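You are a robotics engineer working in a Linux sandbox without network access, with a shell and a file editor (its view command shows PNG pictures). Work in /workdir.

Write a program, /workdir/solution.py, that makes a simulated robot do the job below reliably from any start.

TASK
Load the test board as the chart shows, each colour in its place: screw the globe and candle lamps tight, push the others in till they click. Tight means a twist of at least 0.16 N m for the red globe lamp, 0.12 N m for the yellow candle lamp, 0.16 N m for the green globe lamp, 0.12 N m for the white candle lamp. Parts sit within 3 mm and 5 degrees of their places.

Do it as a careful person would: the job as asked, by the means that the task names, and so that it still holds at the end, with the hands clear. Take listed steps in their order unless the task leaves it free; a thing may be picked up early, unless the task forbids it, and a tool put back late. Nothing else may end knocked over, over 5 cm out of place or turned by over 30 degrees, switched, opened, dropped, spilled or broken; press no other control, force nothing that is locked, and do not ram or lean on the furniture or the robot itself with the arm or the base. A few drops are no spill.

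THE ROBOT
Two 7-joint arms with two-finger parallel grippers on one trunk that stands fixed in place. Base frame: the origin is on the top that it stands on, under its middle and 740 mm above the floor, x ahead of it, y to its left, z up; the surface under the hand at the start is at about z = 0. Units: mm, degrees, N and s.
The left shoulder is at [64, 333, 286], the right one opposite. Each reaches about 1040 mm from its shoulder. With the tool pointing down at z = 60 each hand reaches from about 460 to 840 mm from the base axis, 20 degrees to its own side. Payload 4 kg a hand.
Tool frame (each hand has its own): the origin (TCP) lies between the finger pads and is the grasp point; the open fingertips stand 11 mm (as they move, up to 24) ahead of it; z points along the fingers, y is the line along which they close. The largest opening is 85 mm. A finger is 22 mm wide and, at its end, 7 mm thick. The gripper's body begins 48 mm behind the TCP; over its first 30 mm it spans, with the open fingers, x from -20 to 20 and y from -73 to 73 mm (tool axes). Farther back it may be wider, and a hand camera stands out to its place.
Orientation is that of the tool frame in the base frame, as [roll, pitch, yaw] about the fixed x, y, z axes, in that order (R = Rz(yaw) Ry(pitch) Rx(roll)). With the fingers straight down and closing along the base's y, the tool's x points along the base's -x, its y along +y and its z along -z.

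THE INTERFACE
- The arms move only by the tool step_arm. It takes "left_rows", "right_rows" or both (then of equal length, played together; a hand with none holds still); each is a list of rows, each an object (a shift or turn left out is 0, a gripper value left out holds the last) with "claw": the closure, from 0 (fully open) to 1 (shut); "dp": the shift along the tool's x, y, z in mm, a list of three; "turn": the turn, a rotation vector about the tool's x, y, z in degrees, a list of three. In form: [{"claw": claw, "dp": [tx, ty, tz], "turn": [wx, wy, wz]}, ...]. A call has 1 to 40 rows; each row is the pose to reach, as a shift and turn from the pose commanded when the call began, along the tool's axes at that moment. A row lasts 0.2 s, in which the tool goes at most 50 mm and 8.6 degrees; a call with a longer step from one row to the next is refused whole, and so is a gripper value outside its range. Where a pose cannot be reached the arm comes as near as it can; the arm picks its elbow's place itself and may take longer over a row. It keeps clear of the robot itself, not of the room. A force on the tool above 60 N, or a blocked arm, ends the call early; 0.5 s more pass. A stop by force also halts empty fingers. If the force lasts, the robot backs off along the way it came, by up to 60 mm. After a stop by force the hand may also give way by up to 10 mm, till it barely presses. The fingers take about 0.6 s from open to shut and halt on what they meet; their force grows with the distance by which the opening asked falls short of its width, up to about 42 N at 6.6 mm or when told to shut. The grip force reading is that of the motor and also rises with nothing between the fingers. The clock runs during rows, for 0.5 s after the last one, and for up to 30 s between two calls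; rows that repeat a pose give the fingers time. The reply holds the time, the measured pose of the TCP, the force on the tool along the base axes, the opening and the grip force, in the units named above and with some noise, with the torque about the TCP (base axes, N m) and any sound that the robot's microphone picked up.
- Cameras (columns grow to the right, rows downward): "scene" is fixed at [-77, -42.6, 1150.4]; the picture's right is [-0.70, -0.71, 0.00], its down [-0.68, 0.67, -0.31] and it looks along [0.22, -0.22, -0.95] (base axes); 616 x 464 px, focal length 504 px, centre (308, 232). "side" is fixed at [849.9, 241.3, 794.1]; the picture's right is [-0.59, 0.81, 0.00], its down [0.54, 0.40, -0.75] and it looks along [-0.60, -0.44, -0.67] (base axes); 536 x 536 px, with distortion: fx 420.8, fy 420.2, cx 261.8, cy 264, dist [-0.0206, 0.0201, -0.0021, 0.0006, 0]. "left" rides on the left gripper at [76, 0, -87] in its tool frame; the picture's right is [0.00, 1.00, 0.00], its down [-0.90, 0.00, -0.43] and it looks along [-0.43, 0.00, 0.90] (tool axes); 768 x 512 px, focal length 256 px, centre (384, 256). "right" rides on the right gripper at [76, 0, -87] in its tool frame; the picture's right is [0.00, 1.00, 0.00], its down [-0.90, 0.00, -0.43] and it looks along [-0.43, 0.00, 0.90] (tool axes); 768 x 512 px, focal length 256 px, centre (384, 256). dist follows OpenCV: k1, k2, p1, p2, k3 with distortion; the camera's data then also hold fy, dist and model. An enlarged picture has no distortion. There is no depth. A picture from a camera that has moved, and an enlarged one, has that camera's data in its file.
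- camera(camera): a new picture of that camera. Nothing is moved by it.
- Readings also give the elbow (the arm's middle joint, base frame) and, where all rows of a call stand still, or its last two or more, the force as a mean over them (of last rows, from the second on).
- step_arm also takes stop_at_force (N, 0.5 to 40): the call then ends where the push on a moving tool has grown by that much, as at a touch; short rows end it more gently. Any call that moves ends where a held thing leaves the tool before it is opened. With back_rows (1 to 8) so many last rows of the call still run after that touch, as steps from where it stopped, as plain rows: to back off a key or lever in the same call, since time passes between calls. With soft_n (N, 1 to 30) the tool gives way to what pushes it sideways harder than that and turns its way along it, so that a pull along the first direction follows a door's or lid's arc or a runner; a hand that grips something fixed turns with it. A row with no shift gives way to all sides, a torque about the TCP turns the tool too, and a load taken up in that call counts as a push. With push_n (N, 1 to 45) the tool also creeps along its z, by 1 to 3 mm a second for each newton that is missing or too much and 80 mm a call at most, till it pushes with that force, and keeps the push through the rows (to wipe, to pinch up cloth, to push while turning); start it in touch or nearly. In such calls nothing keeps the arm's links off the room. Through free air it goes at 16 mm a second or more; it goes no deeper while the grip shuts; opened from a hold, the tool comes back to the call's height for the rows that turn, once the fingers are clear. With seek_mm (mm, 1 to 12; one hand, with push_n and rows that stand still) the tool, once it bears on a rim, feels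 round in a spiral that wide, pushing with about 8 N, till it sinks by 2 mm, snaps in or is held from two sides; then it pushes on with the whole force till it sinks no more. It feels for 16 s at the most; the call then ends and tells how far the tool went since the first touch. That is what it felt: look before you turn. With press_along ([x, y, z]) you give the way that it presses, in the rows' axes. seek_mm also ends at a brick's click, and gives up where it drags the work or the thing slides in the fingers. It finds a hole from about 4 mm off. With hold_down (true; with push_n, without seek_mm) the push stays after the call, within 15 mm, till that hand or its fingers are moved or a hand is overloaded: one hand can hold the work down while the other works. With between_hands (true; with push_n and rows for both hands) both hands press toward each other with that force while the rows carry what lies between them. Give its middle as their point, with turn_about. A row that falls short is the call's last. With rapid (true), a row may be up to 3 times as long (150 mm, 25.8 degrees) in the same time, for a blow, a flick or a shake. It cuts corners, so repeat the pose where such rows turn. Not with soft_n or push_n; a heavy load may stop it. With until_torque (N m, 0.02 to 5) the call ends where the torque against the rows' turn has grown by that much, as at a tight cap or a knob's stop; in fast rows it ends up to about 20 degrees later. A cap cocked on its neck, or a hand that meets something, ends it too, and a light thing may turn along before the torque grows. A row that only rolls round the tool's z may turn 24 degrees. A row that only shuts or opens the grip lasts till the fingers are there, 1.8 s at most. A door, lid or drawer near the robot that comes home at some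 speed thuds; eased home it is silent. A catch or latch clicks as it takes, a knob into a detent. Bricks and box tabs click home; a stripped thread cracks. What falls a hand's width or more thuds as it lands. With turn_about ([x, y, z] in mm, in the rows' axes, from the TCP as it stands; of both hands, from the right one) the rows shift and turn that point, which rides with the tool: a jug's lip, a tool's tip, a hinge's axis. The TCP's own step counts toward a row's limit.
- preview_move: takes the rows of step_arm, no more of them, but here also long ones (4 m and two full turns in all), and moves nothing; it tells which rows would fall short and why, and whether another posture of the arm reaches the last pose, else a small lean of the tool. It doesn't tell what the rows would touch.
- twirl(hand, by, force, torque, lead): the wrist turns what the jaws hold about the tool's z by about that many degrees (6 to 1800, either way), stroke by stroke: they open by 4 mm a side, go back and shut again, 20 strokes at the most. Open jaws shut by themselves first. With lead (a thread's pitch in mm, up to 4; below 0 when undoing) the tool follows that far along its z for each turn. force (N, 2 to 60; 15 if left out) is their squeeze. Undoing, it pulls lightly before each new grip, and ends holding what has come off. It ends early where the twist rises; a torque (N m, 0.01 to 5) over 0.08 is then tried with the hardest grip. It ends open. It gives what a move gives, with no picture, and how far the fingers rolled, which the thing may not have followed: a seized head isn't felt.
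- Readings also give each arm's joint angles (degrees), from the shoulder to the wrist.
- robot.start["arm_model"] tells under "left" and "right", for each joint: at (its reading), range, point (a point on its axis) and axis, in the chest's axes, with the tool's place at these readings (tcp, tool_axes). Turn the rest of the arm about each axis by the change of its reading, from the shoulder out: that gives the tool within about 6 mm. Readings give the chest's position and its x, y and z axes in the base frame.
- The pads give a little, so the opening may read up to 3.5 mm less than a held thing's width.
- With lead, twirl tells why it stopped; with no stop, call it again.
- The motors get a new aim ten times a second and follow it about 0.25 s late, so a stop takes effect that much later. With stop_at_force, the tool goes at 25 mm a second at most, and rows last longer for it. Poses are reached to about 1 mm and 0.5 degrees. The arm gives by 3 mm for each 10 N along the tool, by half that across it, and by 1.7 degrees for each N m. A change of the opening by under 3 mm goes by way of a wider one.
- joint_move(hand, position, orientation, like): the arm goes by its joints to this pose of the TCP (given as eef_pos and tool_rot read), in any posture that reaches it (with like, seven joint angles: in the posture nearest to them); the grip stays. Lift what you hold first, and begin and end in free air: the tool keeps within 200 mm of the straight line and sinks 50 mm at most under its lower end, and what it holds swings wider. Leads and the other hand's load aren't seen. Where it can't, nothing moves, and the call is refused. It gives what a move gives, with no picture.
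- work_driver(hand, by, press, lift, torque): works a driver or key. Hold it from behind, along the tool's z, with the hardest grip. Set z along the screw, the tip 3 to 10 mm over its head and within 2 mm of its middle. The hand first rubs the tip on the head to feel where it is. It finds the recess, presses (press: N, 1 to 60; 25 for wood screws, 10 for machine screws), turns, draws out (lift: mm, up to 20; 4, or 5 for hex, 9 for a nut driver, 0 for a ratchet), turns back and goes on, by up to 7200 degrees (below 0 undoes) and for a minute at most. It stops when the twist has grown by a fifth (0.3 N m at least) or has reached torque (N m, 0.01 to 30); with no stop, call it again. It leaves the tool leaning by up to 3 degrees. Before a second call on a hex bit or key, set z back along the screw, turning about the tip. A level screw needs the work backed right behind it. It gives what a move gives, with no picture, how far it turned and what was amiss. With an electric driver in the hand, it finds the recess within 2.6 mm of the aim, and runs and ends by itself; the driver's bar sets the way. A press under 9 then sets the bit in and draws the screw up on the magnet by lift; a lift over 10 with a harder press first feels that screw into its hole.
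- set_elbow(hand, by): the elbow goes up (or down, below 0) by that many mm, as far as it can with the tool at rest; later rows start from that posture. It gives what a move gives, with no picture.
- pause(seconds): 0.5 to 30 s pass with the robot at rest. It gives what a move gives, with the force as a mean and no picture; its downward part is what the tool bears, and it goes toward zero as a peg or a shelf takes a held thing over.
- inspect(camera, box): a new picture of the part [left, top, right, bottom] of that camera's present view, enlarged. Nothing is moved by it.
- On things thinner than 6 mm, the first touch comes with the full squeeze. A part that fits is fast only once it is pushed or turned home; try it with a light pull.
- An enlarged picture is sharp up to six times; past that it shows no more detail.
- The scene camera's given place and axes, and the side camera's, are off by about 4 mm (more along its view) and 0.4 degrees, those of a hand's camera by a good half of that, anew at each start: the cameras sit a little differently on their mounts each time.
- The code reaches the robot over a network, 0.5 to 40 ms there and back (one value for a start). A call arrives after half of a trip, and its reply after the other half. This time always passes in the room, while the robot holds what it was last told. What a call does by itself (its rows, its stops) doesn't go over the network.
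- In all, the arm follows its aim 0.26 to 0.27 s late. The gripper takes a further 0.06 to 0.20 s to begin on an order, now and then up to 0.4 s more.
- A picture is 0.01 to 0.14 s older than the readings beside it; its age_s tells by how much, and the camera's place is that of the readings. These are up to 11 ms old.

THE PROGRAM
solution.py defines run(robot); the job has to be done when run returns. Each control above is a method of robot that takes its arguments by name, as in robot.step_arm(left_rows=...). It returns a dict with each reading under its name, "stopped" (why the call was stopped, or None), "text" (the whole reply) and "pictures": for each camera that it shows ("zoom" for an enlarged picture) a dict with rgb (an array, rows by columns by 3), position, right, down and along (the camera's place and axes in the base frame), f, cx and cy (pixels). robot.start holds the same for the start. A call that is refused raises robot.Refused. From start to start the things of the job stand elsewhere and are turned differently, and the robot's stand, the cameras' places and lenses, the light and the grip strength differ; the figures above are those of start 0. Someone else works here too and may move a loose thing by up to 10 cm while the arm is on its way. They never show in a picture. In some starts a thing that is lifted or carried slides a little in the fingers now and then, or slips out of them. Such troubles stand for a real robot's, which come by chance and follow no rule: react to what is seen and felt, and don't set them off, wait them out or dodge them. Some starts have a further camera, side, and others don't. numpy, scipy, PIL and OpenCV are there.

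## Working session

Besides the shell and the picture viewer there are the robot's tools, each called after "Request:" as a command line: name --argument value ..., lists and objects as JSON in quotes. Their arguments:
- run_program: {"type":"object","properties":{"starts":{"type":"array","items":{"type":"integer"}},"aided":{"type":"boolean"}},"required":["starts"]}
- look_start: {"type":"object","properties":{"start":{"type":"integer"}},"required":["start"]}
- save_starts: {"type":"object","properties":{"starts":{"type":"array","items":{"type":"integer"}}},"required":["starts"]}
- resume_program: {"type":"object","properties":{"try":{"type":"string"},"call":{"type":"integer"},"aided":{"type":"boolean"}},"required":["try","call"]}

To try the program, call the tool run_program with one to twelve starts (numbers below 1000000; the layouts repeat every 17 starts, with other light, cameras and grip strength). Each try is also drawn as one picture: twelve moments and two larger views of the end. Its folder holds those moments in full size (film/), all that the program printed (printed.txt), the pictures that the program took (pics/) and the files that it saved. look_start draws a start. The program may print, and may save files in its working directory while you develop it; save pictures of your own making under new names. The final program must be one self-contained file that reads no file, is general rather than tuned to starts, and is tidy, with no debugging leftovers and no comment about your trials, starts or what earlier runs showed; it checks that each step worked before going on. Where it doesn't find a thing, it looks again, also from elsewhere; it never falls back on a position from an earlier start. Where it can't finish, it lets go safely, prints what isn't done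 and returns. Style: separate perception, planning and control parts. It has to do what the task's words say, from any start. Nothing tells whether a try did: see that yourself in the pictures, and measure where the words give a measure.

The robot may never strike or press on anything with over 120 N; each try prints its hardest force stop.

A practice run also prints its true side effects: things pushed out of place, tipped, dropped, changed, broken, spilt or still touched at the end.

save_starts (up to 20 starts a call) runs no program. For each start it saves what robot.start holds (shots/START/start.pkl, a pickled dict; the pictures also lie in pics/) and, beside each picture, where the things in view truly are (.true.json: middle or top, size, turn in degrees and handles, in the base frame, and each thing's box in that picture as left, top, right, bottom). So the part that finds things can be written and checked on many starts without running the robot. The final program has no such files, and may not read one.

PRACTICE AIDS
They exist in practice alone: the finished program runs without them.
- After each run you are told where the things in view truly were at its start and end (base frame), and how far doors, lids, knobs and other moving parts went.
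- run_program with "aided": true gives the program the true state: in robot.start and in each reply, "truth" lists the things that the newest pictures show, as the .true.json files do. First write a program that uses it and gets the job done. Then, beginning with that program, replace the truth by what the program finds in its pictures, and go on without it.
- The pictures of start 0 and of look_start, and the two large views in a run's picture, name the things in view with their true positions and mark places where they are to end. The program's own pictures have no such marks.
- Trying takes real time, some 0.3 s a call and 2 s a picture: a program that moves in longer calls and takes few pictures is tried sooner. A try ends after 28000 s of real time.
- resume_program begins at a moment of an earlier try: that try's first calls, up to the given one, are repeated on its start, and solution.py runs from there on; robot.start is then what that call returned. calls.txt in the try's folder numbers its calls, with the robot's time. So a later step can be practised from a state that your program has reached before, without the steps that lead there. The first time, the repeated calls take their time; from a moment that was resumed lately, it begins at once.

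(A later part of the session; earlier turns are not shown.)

```bash
cd /workdir && cat src/40_head.py src/41_arm.py src/42_route.py src/44_looks.py src/46_grasps.py src/48_sockets.py
```

```text
# ======================================================================================
# Planning
# ======================================================================================

ROW_SHIFT, ROW_TURN = 45.0, 8.0     # the most that the tool moves in one row
SURVEY_HEIGHT = 340.0
LOOK_HEIGHTS = (160.0, 240.0, SURVEY_HEIGHT)
LEANS = (0, *(sign * a for a in (12, 24, 36, 45, 54, 63, 76, 90, 110) for sign in (1, -1)))     # of the tool on a lamp
LIFT, HOVER = 20.0, 40.0            # how far a lamp is above its first and its last place when it is carried
RELEASE_GAP = 12.0                  # by which the jaws open to let go


class ArmModel:
    """The kinematics of one arm. It predicts the postures that the arm takes along a path."""

    def __init__(self, start, side):
        model = start["arm_model"][side]
        chest = pose(start["chest position"], np.transpose(start["chest axes"]))
        self.zero, self.limits = np.array(model["at"]), np.array(model["range"])
        self.points = place(chest, model["point"])
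        self.axes = unit(np.array(model["axis"]) @ chest[:3, :3].T)
        self.tool = chest @ pose(model["tcp"], np.transpose(model["tool_axes"]))
        self.foot = self.points[0] * (1, 1, 0)
        self.shoulder = self.foot + UP * self.points[1, 2]
        self.upper, self.fore, self.last = norm(np.diff([*self.points[1::2], self.tool[:3, 3]], axis=0))
        self.column = cylinder(48, (0, self.shoulder[2]), *self.foot[:2])

    def forward(self, joints):
        """The tool's pose, and a point on each joint's axis with its direction."""
        turns = Rotation.from_rotvec(self.axes * np.radians(joints - self.zero)[:, None]).as_matrix()
        points, axes, R, shift = np.empty((7, 3)), np.empty((7, 3)), np.eye(3), np.zeros(3)
        for i in range(7):
            points[i], axes[i] = R @ self.points[i] + shift, R @ self.axes[i]
            R = R @ turns[i]
            shift = points[i] - R @ self.points[i]
        return pose(shift, R) @ self.tool, points, axes

    def follow(self, joints, path):
        """Joint angles at the end of a path and (shoulder, elbow, wrist) along it, or None if it fails."""
        joints, bones = np.array(joints, float), []
        low, high = self.limits.T + np.array([[2.0], [-2.0]])
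        low, high = np.minimum(low, joints), np.maximum(high, joints)
        tool, points, axes = self.forward(joints)
        for goal in path:
            before = joints
            for attempt in range(5):
                error = np.r_[(goal[:3, 3] - tool[:3, 3]) / 1000,
                              cv2.Rodrigues(goal[:3, :3] @ tool[:3, :3].T)[0].ravel()]
                if norm(error[:3]) < 0.001 and norm(error[3:]) < 0.005:
                    break
                free = np.ones(7)
                free[[0, 2, 4]] = ((joints > low) & (joints < high))[[0, 2, 4]] | (attempt == 0)
                J = np.r_[np.cross(axes, tool[:3, 3] - points).T / 1000, axes.T] * free
                step = np.degrees(J.T @ np.linalg.solve(J @ J.T + 1e-6 * np.eye(6), error))
                joints = joints + step
                joints[[0, 2, 4]] = np.clip(joints, low, high)[[0, 2, 4]]
                tool, points, axes = self.forward(joints)
            else:
                return None
            if (joints < low).any() or (joints > high).any() or np.abs(joints - before).max() > 45:
                return None
            bones.append(points[1::2])
        return joints, np.array(bones)

    def strain(self, tools):
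        """How near tool poses take the arm to its limits with the elbow up: 0 is easy, from 1 on it fails."""
        along = tools[..., :3, 2]
        reach = tools[..., :3, 3] - self.last * along - self.shoulder
        length, line = norm(reach), unit(reach)
        part = (self.upper ** 2 - self.fore ** 2 + length ** 2) / (2 * length)
        height = np.sqrt(np.maximum(self.upper ** 2 - part ** 2, 0))
        elbow = line * part[..., None] + unit(UP - line * line[..., 2:]) * height[..., None]
        bend = angle_between(reach - elbow, along)
        return np.max([(290 - length) / 38, (length - 670) / 55, (bend - 95) / 20, (22 - bend) / 30,
                       (np.abs(self.roll(tools)) - 110) / 62, 0 * length], axis=0)

    def roll(self, tools):
        """The tool's roll from the easiest one, in which its camera faces away from the arm's foot."""
        along, camera = tools[..., :3, 2], tools[..., :3, 0]
        level = camera - (along - UP) * (camera[..., 2] / (along[..., 2] - 1))[..., None]
        return wrap(heading(tools[..., :3, 3] - self.last * along - self.foot) - heading(level))

    def upright(self, position, roll=0.0):
        """The tool pose at a position with the fingers straight down."""
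        return pose(position) @ turn(UP * (heading(position - self.foot) - roll)) @ turn(X_AXIS * 180)

    def viewpoints(self):
        """Easy tool poses above the bench from which to look."""
        places = [self.foot + place(turn(UP * bearing), (radius, 0, height)) for bearing in range(-110, 111, 10)
                  for radius in range(260, 680, 45) for height in LOOK_HEIGHTS]
        tools = np.array([self.upright(position, roll) for position in places for roll in range(-120, 121, 30)])
        return tools[(self.strain(tools) < 0.5) & (tools[:, 0, 3] > 60)]

    def elbow_drop(self, joints):
        """How far the elbow is swung from its highest place, in degrees."""
        shoulder, elbow, wrist = self.forward(joints)[1][1::2]
        line = unit(wrist - shoulder)
        return angle_between(np.cross(line, elbow - shoulder), np.cross(line, UP))

    def solids(self, joints):
        """The arm above its column, with the hand."""
        tool, points, _ = self.forward(joints)
        chain = [*points[1::2], place(tool, (0, 0, -95))]
        return ([rod(a, b, r) for a, b, r in zip(chain, chain[1:], (58, 52, 46))]
                + [box((-22, 22), (-75, 75), (-100, 24)).moved(tool), box((0, 96), (-47, 47), (-180, -76)).moved(tool)])


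def sweep(a, b, extra_turns=0, pivot=None, shift=ROW_SHIFT, angle=ROW_TURN):
    """Tool poses from a (left out) to b: straight, or on an arc round a pivot."""
    lean = swing(a[:3, 2], b[:3, 2])
    twist = turn_vector(inverse(turn(lean) @ a) @ b)[2] + 360 * extra_turns
    if pivot is None:
        def position(s):
            return a[:3, 3] + s * (b[:3, 3] - a[:3, 3])
    else:
        p, q = a[:3, 3] - pivot, b[:3, 3] - pivot

        def position(s):
            radius, height, bearing = np.dot((1 - s, s), [(norm(v[:2]), v[2], heading(v)) for v in (p, q)])
            return pivot + place(turn(UP * bearing), (radius, 0, height))
    speed = 8 * norm(np.diff([position(s) for s in np.linspace(0, 1, 9)], axis=0)).max()
    count = int(np.ceil(max(speed / shift, np.hypot(norm(lean), twist) / angle, 1)))
    return [pose(position(s), (turn(lean * s) @ a @ turn(UP * twist * s))[:3, :3])
            for s in np.arange(1, count + 1) / count]


@dataclass(eq=False)
class ArmState:
    tool: np.ndarray
    joints: np.ndarray
    opening: float


class Router:
    """Finds paths that an arm can follow clear of the things, of the robot's post and of the other arm."""

    def __init__(self, world, model, other_arm, without=(), socket=None):
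        self.model = model
        shared = world.solids(without, socket) + world.surroundings() + list(other_arm)
        self.for_links = Obstacles(shared + [column for column in world.columns if column is not model.column])
        self.for_hand = Obstacles(shared + world.columns)

    def with_solids(self, solids):
        router = copy.copy(self)
        router.for_hand = Obstacles(self.for_hand.solids + solids)
        return router

    def clearance(self, tools, opening, load=None, limit=15.0):
        """The least distance from any obstacle of the hand, with the points of its load, at these poses."""
        points = hand_points(round(opening))
        if load is not None:
            points = np.vstack([points, load])
        return self.for_hand.distance(place(np.asarray(tools), points), limit).min()

    def follow(self, joints, path):
        """The joint angles at the end of a path, or None if the arm can't follow it with its links clear."""
        result = self.model.follow(joints, path)
        if result is None:
            return None
        joints, bones = result
        shares = np.linspace(0, 1, 9)[:, None, None, None]
        links = bones[:, :2] + shares * (bones[:, 1:] - bones[:, :2])
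        return joints if self.for_links.distance(links, 75.0).min() > 70 else None

    def route(self, state, goal, load=None):
        """A path that rises, crosses as low as it can and comes down to a goal: (poses, last joint angles) or None."""
        start = state.tool
        lowest = max(start[2, 3], goal[2, 3])
        for margin, rise in itertools.product((12.0, 5.0), (0, 25, 50, 80, 120, 170, 230, 300)):
            a, b = (raised(T, lowest + rise - T[2, 3]) for T in (start, goal))
            if lowest + rise > 450 and rise or self.clearance([a, b], state.opening, load) < margin:
                continue
            for turns, pivot in itertools.product(self.turn_choices(a, b), (None, self.model.foot)):
                crossing = sweep(a, b, turns, pivot)
                if self.model.strain(np.array(crossing)).max() > 1.3:
                    continue
                if self.clearance(sweep(a, b, turns, pivot, 20, 12), state.opening, load) < margin:
                    continue
                path = sweep(start, a) + [a] if a[2, 3] > start[2, 3] + 1 else []
                path += crossing + ([b] + sweep(b, goal) if b[2, 3] > goal[2, 3] + 1 else [])
                joints = self.follow(state.joints, path)
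                if joints is not None:
                    return path, joints
        return None

    @staticmethod
    def turn_choices(a, b):
        """The short way round, then the long way round."""
        twist = turn_vector(inverse(turn(swing(a[:3, 2], b[:3, 2])) @ a) @ b)[2]
        return 0, -1 if twist > 0 else 1

    def first_reachable(self, state, goals, count=12):
        """The path to the first of some goals that is clear and has a route, or None."""
        clear = (goal for goal in goals if self.clearance([goal], state.opening, limit=25.0) > 20)
        routes = (self.route(state, goal) for goal in itertools.islice(clear, count))
        return next((route[0] for route in routes if route), None)

    def effort(self, state, tools):
        """About how many seconds it takes to get to each of some tool poses."""
        shift = tools[:, :3, 3] - state.tool[:3, 3]
        roll = np.abs(self.model.roll(tools) - self.model.roll(state.tool))
        return np.maximum(norm(shift[:, :2]) / 200, roll / 40) + np.abs(shift[:, 2]) / 200


@functools.lru_cache(maxsize=None)
def free_field():
    """For each pixel of a hand camera, how many pixels away the picture's rim or the open fingers are."""
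    picture = dict(f=HAND_FOCAL, cx=HAND_PICTURE[0] / 2, cy=HAND_PICTURE[1] / 2, rgb=np.zeros((*HAND_PICTURE[::-1], 3)))
    free = ~View(picture, Optics(HAND_CAMERA), opening=FULL_OPENING).covered
    return ndimage.distance_transform_edt(np.pad(free[1:-1, 1:-1], 1))


def foresee(tools, points):
    """For each tool pose and each point: the room around it in the hand camera's picture (mm), and its depth."""
    cameras = tools @ HAND_CAMERA
    local = (points - cameras[:, None, :3, 3]) @ cameras[:, :3, :3]
    depth = np.maximum(local[..., 2], 1.0)
    pixels = np.clip(HAND_FOCAL * local[..., :2] / depth[..., None] + HAND_PICTURE / 2, 0, HAND_PICTURE - 1).astype(int)
    return free_field()[pixels[..., 1], pixels[..., 0]] * depth / HAND_FOCAL, depth


def zoom_frame(tool, points, margin):
    """The part of a hand camera's picture that shows some points with a margin: [left, top, right, bottom]."""
    local = place(inverse(tool @ HAND_CAMERA), points)
    scale = HAND_FOCAL / np.maximum(local[:, 2:], 20.0)
    pixels = local[:, :2] * scale + HAND_PICTURE / 2
    low, high = (pixels - margin * scale).min(0), (pixels + margin * scale).max(0)
    size = np.round(HAND_PICTURE * np.clip(((high - low) / HAND_PICTURE).max(), 1 / 6, 1))
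    corner = np.round(np.clip((low + high - size) / 2, 0, HAND_PICTURE - size))
    return [int(value) for value in (*corner, *(corner + size))]


def plan_overview(router, state, cells, need, visited):
    """A path to the viewpoint that best shows the cells still in need of a look, or None."""
    tools = router.model.viewpoints
    tools = tools[tools[:, 2, 3] == SURVEY_HEIGHT]
    room, depth = foresee(tools, cells)
    steep = angle_between((tools @ HAND_CAMERA)[:, None, :3, 3] - cells, UP) < 55
    gain = ((room > 25) & (depth < 560) & steep) @ need
    for tool in visited:
        gain *= np.clip(norm(tools[:, :3, 3] - tool[:3, 3]) / 150, 0.2, 1)
    order = np.argsort(-gain / (6 + router.effort(state, tools)))
    return router.first_reachable(state, tools[order[gain[order] > 0.12 * len(cells)]])


def plan_look(router, state, points, slant, earlier, blockers):
    """A path to a viewpoint that shows some points from close by at about a slant from above, or None.
    Slanted looks come from other sides than the earlier views; steep ones have the camera turned otherwise."""
    tools, centre = router.model.viewpoints, points.mean(0)
    cameras = tools @ HAND_CAMERA
    sight = cameras[:, :3, 3] - centre
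    cost = 0.25 * router.effort(state, tools) + norm(sight) / 160 + ((angle_between(sight, UP) - slant) / 12) ** 2
    for view in earlier:
        if slant > 30:
            cost += 2.5 * np.cos(np.radians(heading(sight) - heading(view.eye - centre))) ** 2
        else:
            cost += 4 * np.maximum(cameras[:, :3, 0] @ view.pose[:3, 0], 0)
    cost[foresee(tools, points)[0].min(1) < 20] = np.inf
    best = [i for i in np.argsort(cost)[:150] if cost[i] < np.inf]
    hidden = [5 * blockers.hides(cameras[i, :3, 3], points).mean() for i in best]
    return router.first_reachable(state, tools[best][np.argsort(cost[best] + hidden)]) if best else None


def plan_retreat(router, state, busy):
    """A path that takes an idle hand well away from the points where the other one will work, or None."""
    tools = router.model.viewpoints
    tools = np.concatenate([[state.tool], tools[(tools[:, 2, 3] == SURVEY_HEIGHT) & (np.abs(router.model.roll(tools)) < 70)]])
    distance = norm((tools[:, None, :3, 3] - busy)[..., :2]).min(1)
    order = np.argsort(router.effort(state, tools) - np.minimum(distance, 420) / 25 + 5 * (tools[:, 2, 3] < 300))
    return router.first_reachable(state, tools[order], count=30) if order[0] else None


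@dataclass(eq=False)
class Grip:
    """A way to hold a lamp."""
    tool: np.ndarray        # in the lamp's frame
    hold: Hold
    cost: float
    opening: float = None   # with which the fingers come to it

    @property
    def lean(self):
        return angle_between(self.tool[:3, 2], -UP)


@dataclass(eq=False)
class Transfer:
    """A plan to take a lamp with one hand and to bring it to a target pose."""
    side: str
    grip: Grip
    target: np.ndarray
    cost: float


def grips_on(kind, T):
    """The ways to close the jaws on a lamp in a pose. The tool may lean about the line of the jaws,
    and on a lamp that lies low the pads may bear near their ends."""
    level = heading(np.cross(T[2, :3], UP))
    for hold in kind.holds:
        bites = ((14, 0),) if stands(T) else ((14, 0), (9, 3), (6, 5), (4, 7), (3, 8.5), (0, 11))[:5 + hold.flat]
        for direction, lean, height in itertools.product(hold.directions or level + np.arange(0, 360, 15), LEANS, hold.heights):
            frame = pose(UP * height) @ turn(UP * (direction - 90)) @ turn(X_AXIS * 180) @ turn(Y_AXIS * lean)
            rise = (T @ frame)[2, :3]
            if abs(rise[1]) > (0.75 if hold.directions else 0.3) or rise[2] > -0.4:
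                continue
            cost = hold.cost + 0.2 * hold.heights.index(height) + 4 * abs(rise[1]) + 2 * (1 + rise[2])
            for i, (depth, aside) in enumerate(bites):
                shift = (np.sign(rise[0]) * aside * (abs(rise[0]) > 0.1), 0, depth - fingertip(hold.width))
                yield Grip(frame @ pose(shift), hold, cost + 0.15 * i ** 2 * (0.5 if hold.flat else 1))


def way_out(tool, length):
    """A pose from which the fingers come to a tool pose: above it, in the plane of the pads."""
    return pose(unit(UP - tool[:3, 1] * tool[2, 1]) * length) @ tool


def above_lamp(kind, T, grip):
    """The tool pose on the way to a grip at which the fingertips are just clear of the lamp's top."""
    tips = place(T @ grip.tool, grid((-PAD_HALF_WIDTH, PAD_HALF_WIDTH), [0], [fingertip(grip.opening)]))
    return way_out(T @ grip.tool, place(T, kind.corners)[:, 2].max() - tips[:, 2].min() + 18)


def room_to_let_go(router, tool, width):
    """The least distance from any obstacle of a hand that opens at a pose and rises from it."""
    return router.clearance([raised(tool, h) for h in (0, 15, 35, 60, 90, 125)], width + RELEASE_GAP, limit=8.0)


class TransferPlanner:
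    """Chooses a hand, a grip and a target pose for a lamp. The routers leave that lamp out."""

    def __init__(self, kind, start, routers, states):
        self.kind, self.start, self.routers, self.states, self.known = kind, start, routers, states, {}
        self.own = Obstacles(solid.moved(start) for solid in kind.solids)
        self.grips = list(grips_on(kind, start))

    def once(self, key, function, *arguments):
            self.known[key] = function(*arguments)

    def grip_penalty(self, side, grip):
        """Sets the opening for a grip and returns a cost for the lack of room around it; inf if it collides."""
        router, tool, width = self.routers[side], self.start @ grip.tool, grip.hold.width
        room, points = router.clearance([tool], width, limit=8.0), hand_points(round(width))
        knuckles = points[points[:, 2] < fingertip(width) - PAD_LENGTH - 1]
        if room < 1.2 or self.own.distance(place(tool, knuckles), 1.0).min() < -0.5:
            return np.inf
        options, corridor = [], np.array([way_out(tool, length) for length in (0, 10, 22, 36, 52, 70, 95, 125)])
        for extra in (22, 15, 9):
            points = place(corridor, hand_points(round(width + extra)))
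            rooms = router.for_hand.distance(points, 8.0).min(1)
            if rooms.min() > 1.2 and rooms[4:].min() > 6 and self.own.distance(points[:4], 3.0).min() > 1.5:
                options.append((0.2 * (8 - min(rooms.min(), room)) + 0.06 * (22 - extra), width + extra))
                if rooms.min() >= room:
                    break
        penalty, grip.opening = min(options, default=(np.inf, None))
        return penalty

    def target_penalty(self, side, tool, width):
        room = room_to_let_go(self.routers[side], tool, width)
        return 0.2 * (8 - room) if room > 1.0 else np.inf

    def reachable(self, targets, sides, into_socket):
        """(cost, side, grip's index, target's index) for the transfers with both ends within reach."""
        tools, found = np.array([grip.tool for grip in self.grips]).reshape(-1, 4, 4), []
        taking, placing = self.start @ tools[:, None], targets @ tools[:, None]
        lean = angle_between(placing[..., :3, 2], -UP)
        base = np.array([grip.cost for grip in self.grips])[:, None] + (lean / 40) ** 2
        base += (lean > 1) * (1.2 if self.kind.lead and into_socket else 0.2)
        for side in sides:
            model = self.routers[side].model
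            strains = [np.maximum(model.strain(T), model.strain(raised(T, 70))) for T in (taking, placing)]
            costs = base + 2.5 * (strains[0] ** 2 + strains[1] ** 2) + np.abs(model.roll(placing) - model.roll(taking)) / 400
            costs += bool(self.kind.lead and into_socket) * (model.roll(placing) + 180) / 300
            found += [(costs[g, t], side, g, t) for g, t in np.argwhere(np.maximum(*strains) < 0.95)]
        return found

    def approach(self, side, grip):
        """The arm's state once it has lifted the lamp, or None if it can't get there."""
        router, tool = self.routers[side], self.start @ grip.tool
        coming = router.with_solids(self.own.solids).route(self.states[side], above_lamp(self.kind, self.start, grip))
        joints = coming and router.follow(coming[1], [tool, way_out(tool, LIFT)])
        return None if joints is None else ArmState(way_out(tool, LIFT), joints, grip.hold.width)

    def best(self, targets, sides=SIDES, into_socket=True, limit=np.inf):
        """The cheapest transfer to one of some target poses that an arm can do from end to end, or None."""
        queue = [(*entry, False) for entry in self.reachable(targets, sides, into_socket)]
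        heapq.heapify(queue)
        failures = collections.Counter()
        while queue and queue[0][0] < limit and failures.total() < 60:
            cost, side, g, t, checked = heapq.heappop(queue)
            grip, router = self.grips[g], self.routers[side]
            goal = targets[t] @ grip.tool
            if not checked:
                cost += self.once(g, self.grip_penalty, side, grip)
                if cost < np.inf:
                    key = (np.round(goal, 1) + 0.0).tobytes(), grip.hold
                    cost += self.once(key, self.target_penalty, side, goal, grip.hold.width)
                    heapq.heappush(queue, (cost, side, g, t, True))
            elif failures[side, g] < 3 and (lifted := self.once((side, g), self.approach, side, grip)):
                carrying = router.route(lifted, raised(goal, HOVER), place(inverse(grip.tool), self.kind.skin))
                if carrying and router.follow(carrying[1], [goal]) is not None:
                    return Transfer(side, grip, targets[t], cost)
                failures[side, g] += 1
        return None


def socket_targets(world, lamp):
    """The poses in which a lamp can go into its socket: a plug fits two ways, a thread any way."""
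    seat = raised(world.seat(lamp), THREAD_TURNS * lamp.kind.lead)
    return np.array([seat @ turn(UP * yaw) for yaw in range(0, 360, 15 if lamp.kind.lead else 180)])


def likely_side(models, points, active):
    """The side whose hand gets to some points most easily."""
    def effort(side):
        tools = np.array([models[side].upright(point * (1, 1, 0) + UP * 90) for point in points])
        return (models[side].strain(tools) ** 2).sum() + norm(tools[:, :3, 3] - models[side].foot).sum() / 2000

    return min(models, key=lambda side: effort(side) + 0.1 * (side != active))


def held_between_pads(held, grip):
    """The pose that a lamp takes in the tool's frame when the jaws close: in their middle, and square to them."""
    planned, point = inverse(grip.tool), UP * grip.tool[2, 3]
    if grip.hold.flat:
        held = turn(swing(held[:3, :3] @ grip.tool[:3, 1], Y_AXIS), place(held, point)) @ held
    return pose(Y_AXIS * (place(planned, point) - place(held, point))) @ held


def plan_rise(model, state):
    """A path straight up until the fingers are above all lamps, or as far as the arm can go."""
    path, joints = [], state.joints
    for height in spaced(0, max(LOOK_HEIGHTS[0] - state.tool[2, 3], 0), 20)[1:]:
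        result = model.follow(joints, [way_out(state.tool, height)])
        if result is None:
            break
        path, joints = path + [way_out(state.tool, height)], result[0]
    return path


def plan_catch(router, state, seat, lead):
    """Tool poses that turn a held lamp about its socket's axis, by up to a quarter turn, so that its thread takes."""
    path, joints = [], state.joints
    for angle in range(6, 91, 6):
        tool = raised(turn(UP * -angle, seat[:3, 3]) @ state.tool, -lead * angle / 360)
        joints = router.follow(joints, [tool])
        if joints is None or router.model.strain(tool) > 0.97 or room_to_let_go(router, tool, state.opening) < 2:
            break
        path.append(tool)
    return path


def roll_room(router, state, sign):
    """By how many degrees the tool can roll one way (1 or -1) from where it is."""
    joints, angle, roll = state.joints, 0.0, router.model.roll(state.tool)
    while sign * roll + angle < 140:
        joints = router.follow(joints, [state.tool @ turn(UP * sign * (angle + 10))])
        if joints is None or np.abs(joints[6] - router.model.limits[6]).min() < 15:
            break
        angle += 10
    return angle


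def screwing_pose(model, lamp, roll):
    """The tool pose in which the jaws are round an upright lamp, right on its axis."""
    hold = lamp.kind.holds[0]
    return model.upright(lamp.pose[:3, 3] + UP * (hold.heights[0] + fingertip(hold.width) - 14), roll)
```

```bash
cd /workdir && cat src/60_control.py src/70_scout.py
```

```text
# ======================================================================================
# Control
# ======================================================================================

TOUCH_FORCE, PRESS_FORCE = 4.0, 14.0


class Setback(Exception):
    """A step did not work as planned."""


class Hand:
    """Moves one arm and keeps its newest readings."""

    def __init__(self, robot, side, readings):
        self.robot, self.side, self.readings = robot, side, readings
        self.model = ArmModel(robot.start, side)
        self.sounds = ""        # all that was heard since it was last cleared

    def call(self, name, **arguments):
        try:
            reply = getattr(self.robot, name)(**arguments)
        except self.robot.Refused as refusal:
            raise Setback(f"a call was refused ({refusal})") from refusal
        self.readings.update(reply)
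        self.sounds += str(reply.get("heard", ""))
        return reply

    def read(self, name):
        return np.array(self.readings[f"{self.side}_{name}"], float)

    @property
    def tool(self):
        return pose(self.read("eef_pos"), Rotation.from_euler("xyz", self.read("tool_rot"), degrees=True).as_matrix())

    @property
    def opening(self):
        return float(np.clip(self.read("width"), 0, FULL_OPENING))

    @property
    def state(self):
        return ArmState(self.tool, self.read("joint angles"), self.opening)

    @property
    def solids(self):
        return self.model.solids(self.read("joint angles"))

    def rows(self, path, opening=None):
        back = inverse(self.tool)
        rows = [{"dp": (back @ T)[:3, 3].tolist(), "turn": turn_vector(back @ T).tolist()} for T in path]
        if opening is not None:
            rows[0]["claw"] = float(np.clip(1 - opening / FULL_OPENING, 0, 1))
        return rows

    def play(self, rows, **options):
        """Runs rows; returns why they were stopped, or None."""
        reply = self.call("step_arm", **{f"{self.side}_rows": rows}, **options)
        if any("out of reach" in key for key in reply):
            raise Setback("the arm fell short of a pose")
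        return reply["stopped"]

    def travel(self, path, opening=None):
        """Follows a path through free air."""
        while path:
            turned = np.cumsum([0] + [norm(turn_vector(inverse(a) @ b)) for a, b in zip(path, path[1:36])])
            count = int((turned < 160).sum())
            stop = self.play(self.rows(sweep(self.tool, path[0], shift=49, angle=8.5) + path[1:count], opening))
            if stop:
                raise Setback(f"a move was stopped ({stop})")
            path, opening = path[count:], None

    def move_to(self, goal, step=25.0):
        self.travel(sweep(self.tool, goal, shift=step))

    def settle(self, goal, within=0.6, tries=3):
        """Corrects the tool's pose until it is close to a goal."""
        for _ in range(tries):
            error = inverse(self.tool) @ goal
            if norm(error[:3, 3]) < within and norm(turn_vector(error)) < within:
                return
            self.move_to(goal)

    def feel_to(self, goal, force=TOUCH_FORCE, step=4.0):
        """Moves slowly to a goal; returns whether a touch ended the move."""
        shift = max(step, norm(goal[:3, 3] - self.tool[:3, 3]) / 39)
        return self.play(self.rows(sweep(self.tool, goal, shift=shift)), stop_at_force=force) is not None

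    def press_down(self, force, **options):
        self.play([{}] * 4, push_n=force, press_along=(-self.tool[2, :3]).tolist(), **options)

    def set_opening(self, opening):
        self.play(self.rows([self.tool], opening))

    def holds(self, width):
        return -5.0 < self.opening - width < 3.0

    def roll_by(self, angle, lead=0.0, **options):
        """Rolls the tool about its own z, going ahead by a lead for each turn; returns why it was stopped, or None."""
        angles = np.linspace(0, angle, int(abs(angle) / 15) + 2)[1:]
        return self.play([{"dp": [0, 0, lead * a / 360], "turn": [0, 0, a]} for a in angles], **options)

    def twist_further(self, angle):
        """Turns the tool on a little and returns the torque with which it then twists what it holds."""
        self.play([{"turn": [0, 0, angle]}] * 4)
        return -self.read("torque") @ self.tool[:3, 2]

    def lift_elbow(self):
        if self.model.elbow_drop(self.read("joint angles")) > 35:
            self.call("set_elbow", hand=self.side, by=300)


class Eyes:
    """Takes pictures and makes views of them."""

    def __init__(self, robot, hands):
        self.robot, self.hands = robot, hands
        self.optics = {side: Optics(HAND_CAMERA) for side in SIDES}
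        self.optics["scene"] = Optics(camera_pose(robot.start["pictures"]["scene"]))

    def view(self, camera, picture):
        arms = [solid for side, hand in self.hands.items() for solid in hand.solids[:2 if side == camera else None]]
        carrier = (self.hands[camera].tool, self.hands[camera].opening) if camera in SIDES else ()
        return View(picture, self.optics[camera], arms, *carrier)

    def wide(self, camera):
        return self.view(camera, self.robot.camera(camera=camera)["pictures"][camera])

    def zoom(self, side, points, margin=12.0):
        """An enlarged view of some points, with a margin in mm around them."""
        frame = zoom_frame(self.hands[side].tool, points, margin)
        return self.view(side, self.robot.inspect(camera=side, box=frame)["pictures"]["zoom"])

    def balance(self, views):
        """Sets the colours of each camera from its wide views."""
        for optics in self.optics.values():
            optics.balance([view.rgb for view in views if view.optics is optics])
        for view in views:
            view.forget_labels()


# ======================================================================================
# The job
# ======================================================================================

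class Cell:
    """The robot with what it knows of its bench."""

    def __init__(self, robot):
        readings = dict(robot.start)
        self.hands = {side: Hand(robot, side, readings) for side in SIDES}
        self.models = {side: hand.model for side, hand in self.hands.items()}
        self.eyes = Eyes(robot, self.hands)
        self.world = World([model.column for model in self.models.values()])
        self.active = None      # the side of the hand at work

    def other(self, hand):
        return self.hands[SIDES[hand.side == SIDES[0]]]

    def router(self, hand, without=(), socket=None):
        return Router(self.world, hand.model, self.other(hand).solids, without, socket)

    def engage(self, side, points):
        """Takes the other arm out of the way of the hand that is to work at some points, and returns that hand."""
        hand, self.active = self.hands[side], side
        idle = self.other(hand)
        busy = np.vstack([points, (np.asarray(points) + hand.model.foot) / 2])
        idle.travel(plan_retreat(self.router(idle), idle.state, busy))
        hand.lift_elbow()
        return hand

    def nearest_hand(self, points):
        return self.engage(likely_side(self.models, points, self.active), points)


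class Scout:
    """Moves the cameras about to find the things on the bench and to measure them."""

    def __init__(self, cell):
        self.cell, self.world, self.eyes = cell, cell.world, cell.eyes
        self.visited = []

    def survey(self):
        """Finds the board, reads the chart and finds the lamps."""
        for hand in self.cell.hands.values():
            hand.move_to(raised(hand.tool, SURVEY_HEIGHT - hand.tool[2, 3]), ROW_SHIFT)
        views = [self.eyes.wide(camera) for camera in self.eyes.optics]
        self.eyes.balance(views)
        find_fixtures(self.world, views)
        for _ in range(3):
            views += self.overview(self.bench_cells())
            self.eyes.balance(views)
            find_fixtures(self.world, views)
            if self.world.board is not None and self.world.chart is not None:
                break
        else:
            raise Setback("the board and its chart were not found")
        calibrate(self.world, views + self.board_views())
        find_carriers(self.world, views)
        self.read_chart(views)
        for lamp in sorted(self.world.lamps, key=lambda lamp: (lamp.colour not in HUES, lamp.colour)):
            merit, T = LampSearch(self.world, lamp, views).find()
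            lamp.pose = T if merit > DOUBTFUL else None

    def bench_cells(self):
        middle, half = (0, 700) if self.world.board is None else (self.world.board[1, 3], 480)
        return grid(spaced(90, 510, 60), middle + spaced(-half, half, 60), [30])

    def overview(self, cells, close=False):
        """Views that show each of some cells about three times."""
        views, need = [], np.full(len(cells), 3.0)
        distances = {side: norm(cells - model.foot) for side, model in self.cell.models.items()}
        for side in sorted(SIDES, key=lambda side: distances[side].mean()):
            own = distances[side] < np.minimum(*distances.values()) + 150
            if not own.any() or need[own].mean() < 0.5:
                continue
            hand = self.cell.engage(side, cells[own].mean(0, keepdims=True))
            for _ in range(5):
                path = plan_overview(self.cell.router(hand), hand.state, cells[own], need[own], self.visited)
                if not path:
                    break
                hand.travel(path)
                hand.lift_elbow()
                self.visited.append(hand.tool)
                views.append(self.eyes.zoom(side, cells, 40) if close else self.eyes.wide(side))
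                need = np.maximum(need - well_seen(views[-1], cells), 0)
        return views

    def look(self, hand, points, slant, earlier=(), without=()):
        """Brings a hand's camera to where it sees some points well; returns whether there is such a place."""
        router = self.cell.router(hand)
        blockers = Obstacles(self.world.solids(without) + self.world.columns + self.cell.other(hand).solids)
        path = plan_look(router, hand.state, points, slant, earlier, blockers)
        hand.travel(path)
        return bool(path)

    def board_views(self):
        """Close views of the sockets from above by both hands, each with its camera turned three ways."""
        tops = place(self.world.board, [(x, y, kind.socket_top + 6) for kind, x, y in SOCKETS])
        views = []
        for side in sorted(SIDES, key=lambda side: side != self.cell.active):
            hand, own = self.cell.engage(side, tops), []
            near = tops[np.argsort(norm(tops - hand.model.foot))[:5]]
            for _ in range(3):
                if self.look(hand, near, 15, own):
                    own.append(self.eyes.zoom(side, near, 30))
            views += own
        return views

    def read_chart(self, views):
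        cells = place(self.world.chart @ SHEET, [(x, y, 5) for x, y in CHART_CELLS])
        looks = []
        while not read_chart(self.world, looks or views):
            hand = self.cell.nearest_hand([self.world.board[:3, 3]])
            if len(looks) > 3 or not self.look(hand, cells, 55, looks):
                raise Setback("the chart could not be read")
            looks.append(self.eyes.zoom(hand.side, cells, 30))

    def find_again(self, lamp):
        """Looks for a lamp near its last place, then farther around, then all over the bench."""
        for reach in (130.0, 300.0, None) if lamp.last_seen is not None else (None,):
            centre = reach and lamp.last_seen * (1, 1, 0)
            cells = centre + grid(*[np.linspace(-reach, reach, 5)] * 2, [30]) if reach else self.bench_cells()
            views = self.overview(cells, close=True)
            merit, T = LampSearch(self.world, lamp, views).find(centre, reach) if views else (0, None)
            if merit > LIKELY:
                lamp.pose = T
                return
        raise Setback(f"the {lamp} was not found")

    def check_around(self, view):
        """Looks again for the loose lamps that a view doesn't show in their places."""
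        for lamp in self.world.lamps:
            if lamp.pose is not None and not lamp.done and (presence(self.world, lamp, view) or 0) < -0.3:
                lamp.lose()
                raise Setback(f"the {lamp} is no longer where it was")

    def examine(self, hand, lamp):
        """Measures a lamp from close by; returns the views."""
        views, has_plug = [], lamp.kind in (SPOT, CAPSULE)
        for slant in (55, 55) if has_plug or not stands(lamp.pose) else (35,):
            if self.look(hand, lamp.points, slant, views, [lamp]):
                self.check_around(self.eyes.wide(hand.side))
                views.append(self.eyes.zoom(hand.side, lamp.points))
        self.measure(lamp, views, has_plug)
        return views

    def measure(self, lamp, views, find_plug=False):
        """Refines a lamp's pose, if the newest of its views still shows it in its place."""
        if views and (presence(self.world, lamp, views[-1]) or 0) < -0.3:
            lamp.lose()
            raise Setback(f"the {lamp} is no longer where it was")
        quality, T = measure_lamp(self.world, lamp, views, find_plug)
        if quality < 0.25:
            lamp.lose()
            raise Setback(f"the {lamp} could not be measured")
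        lamp.pose = T
```

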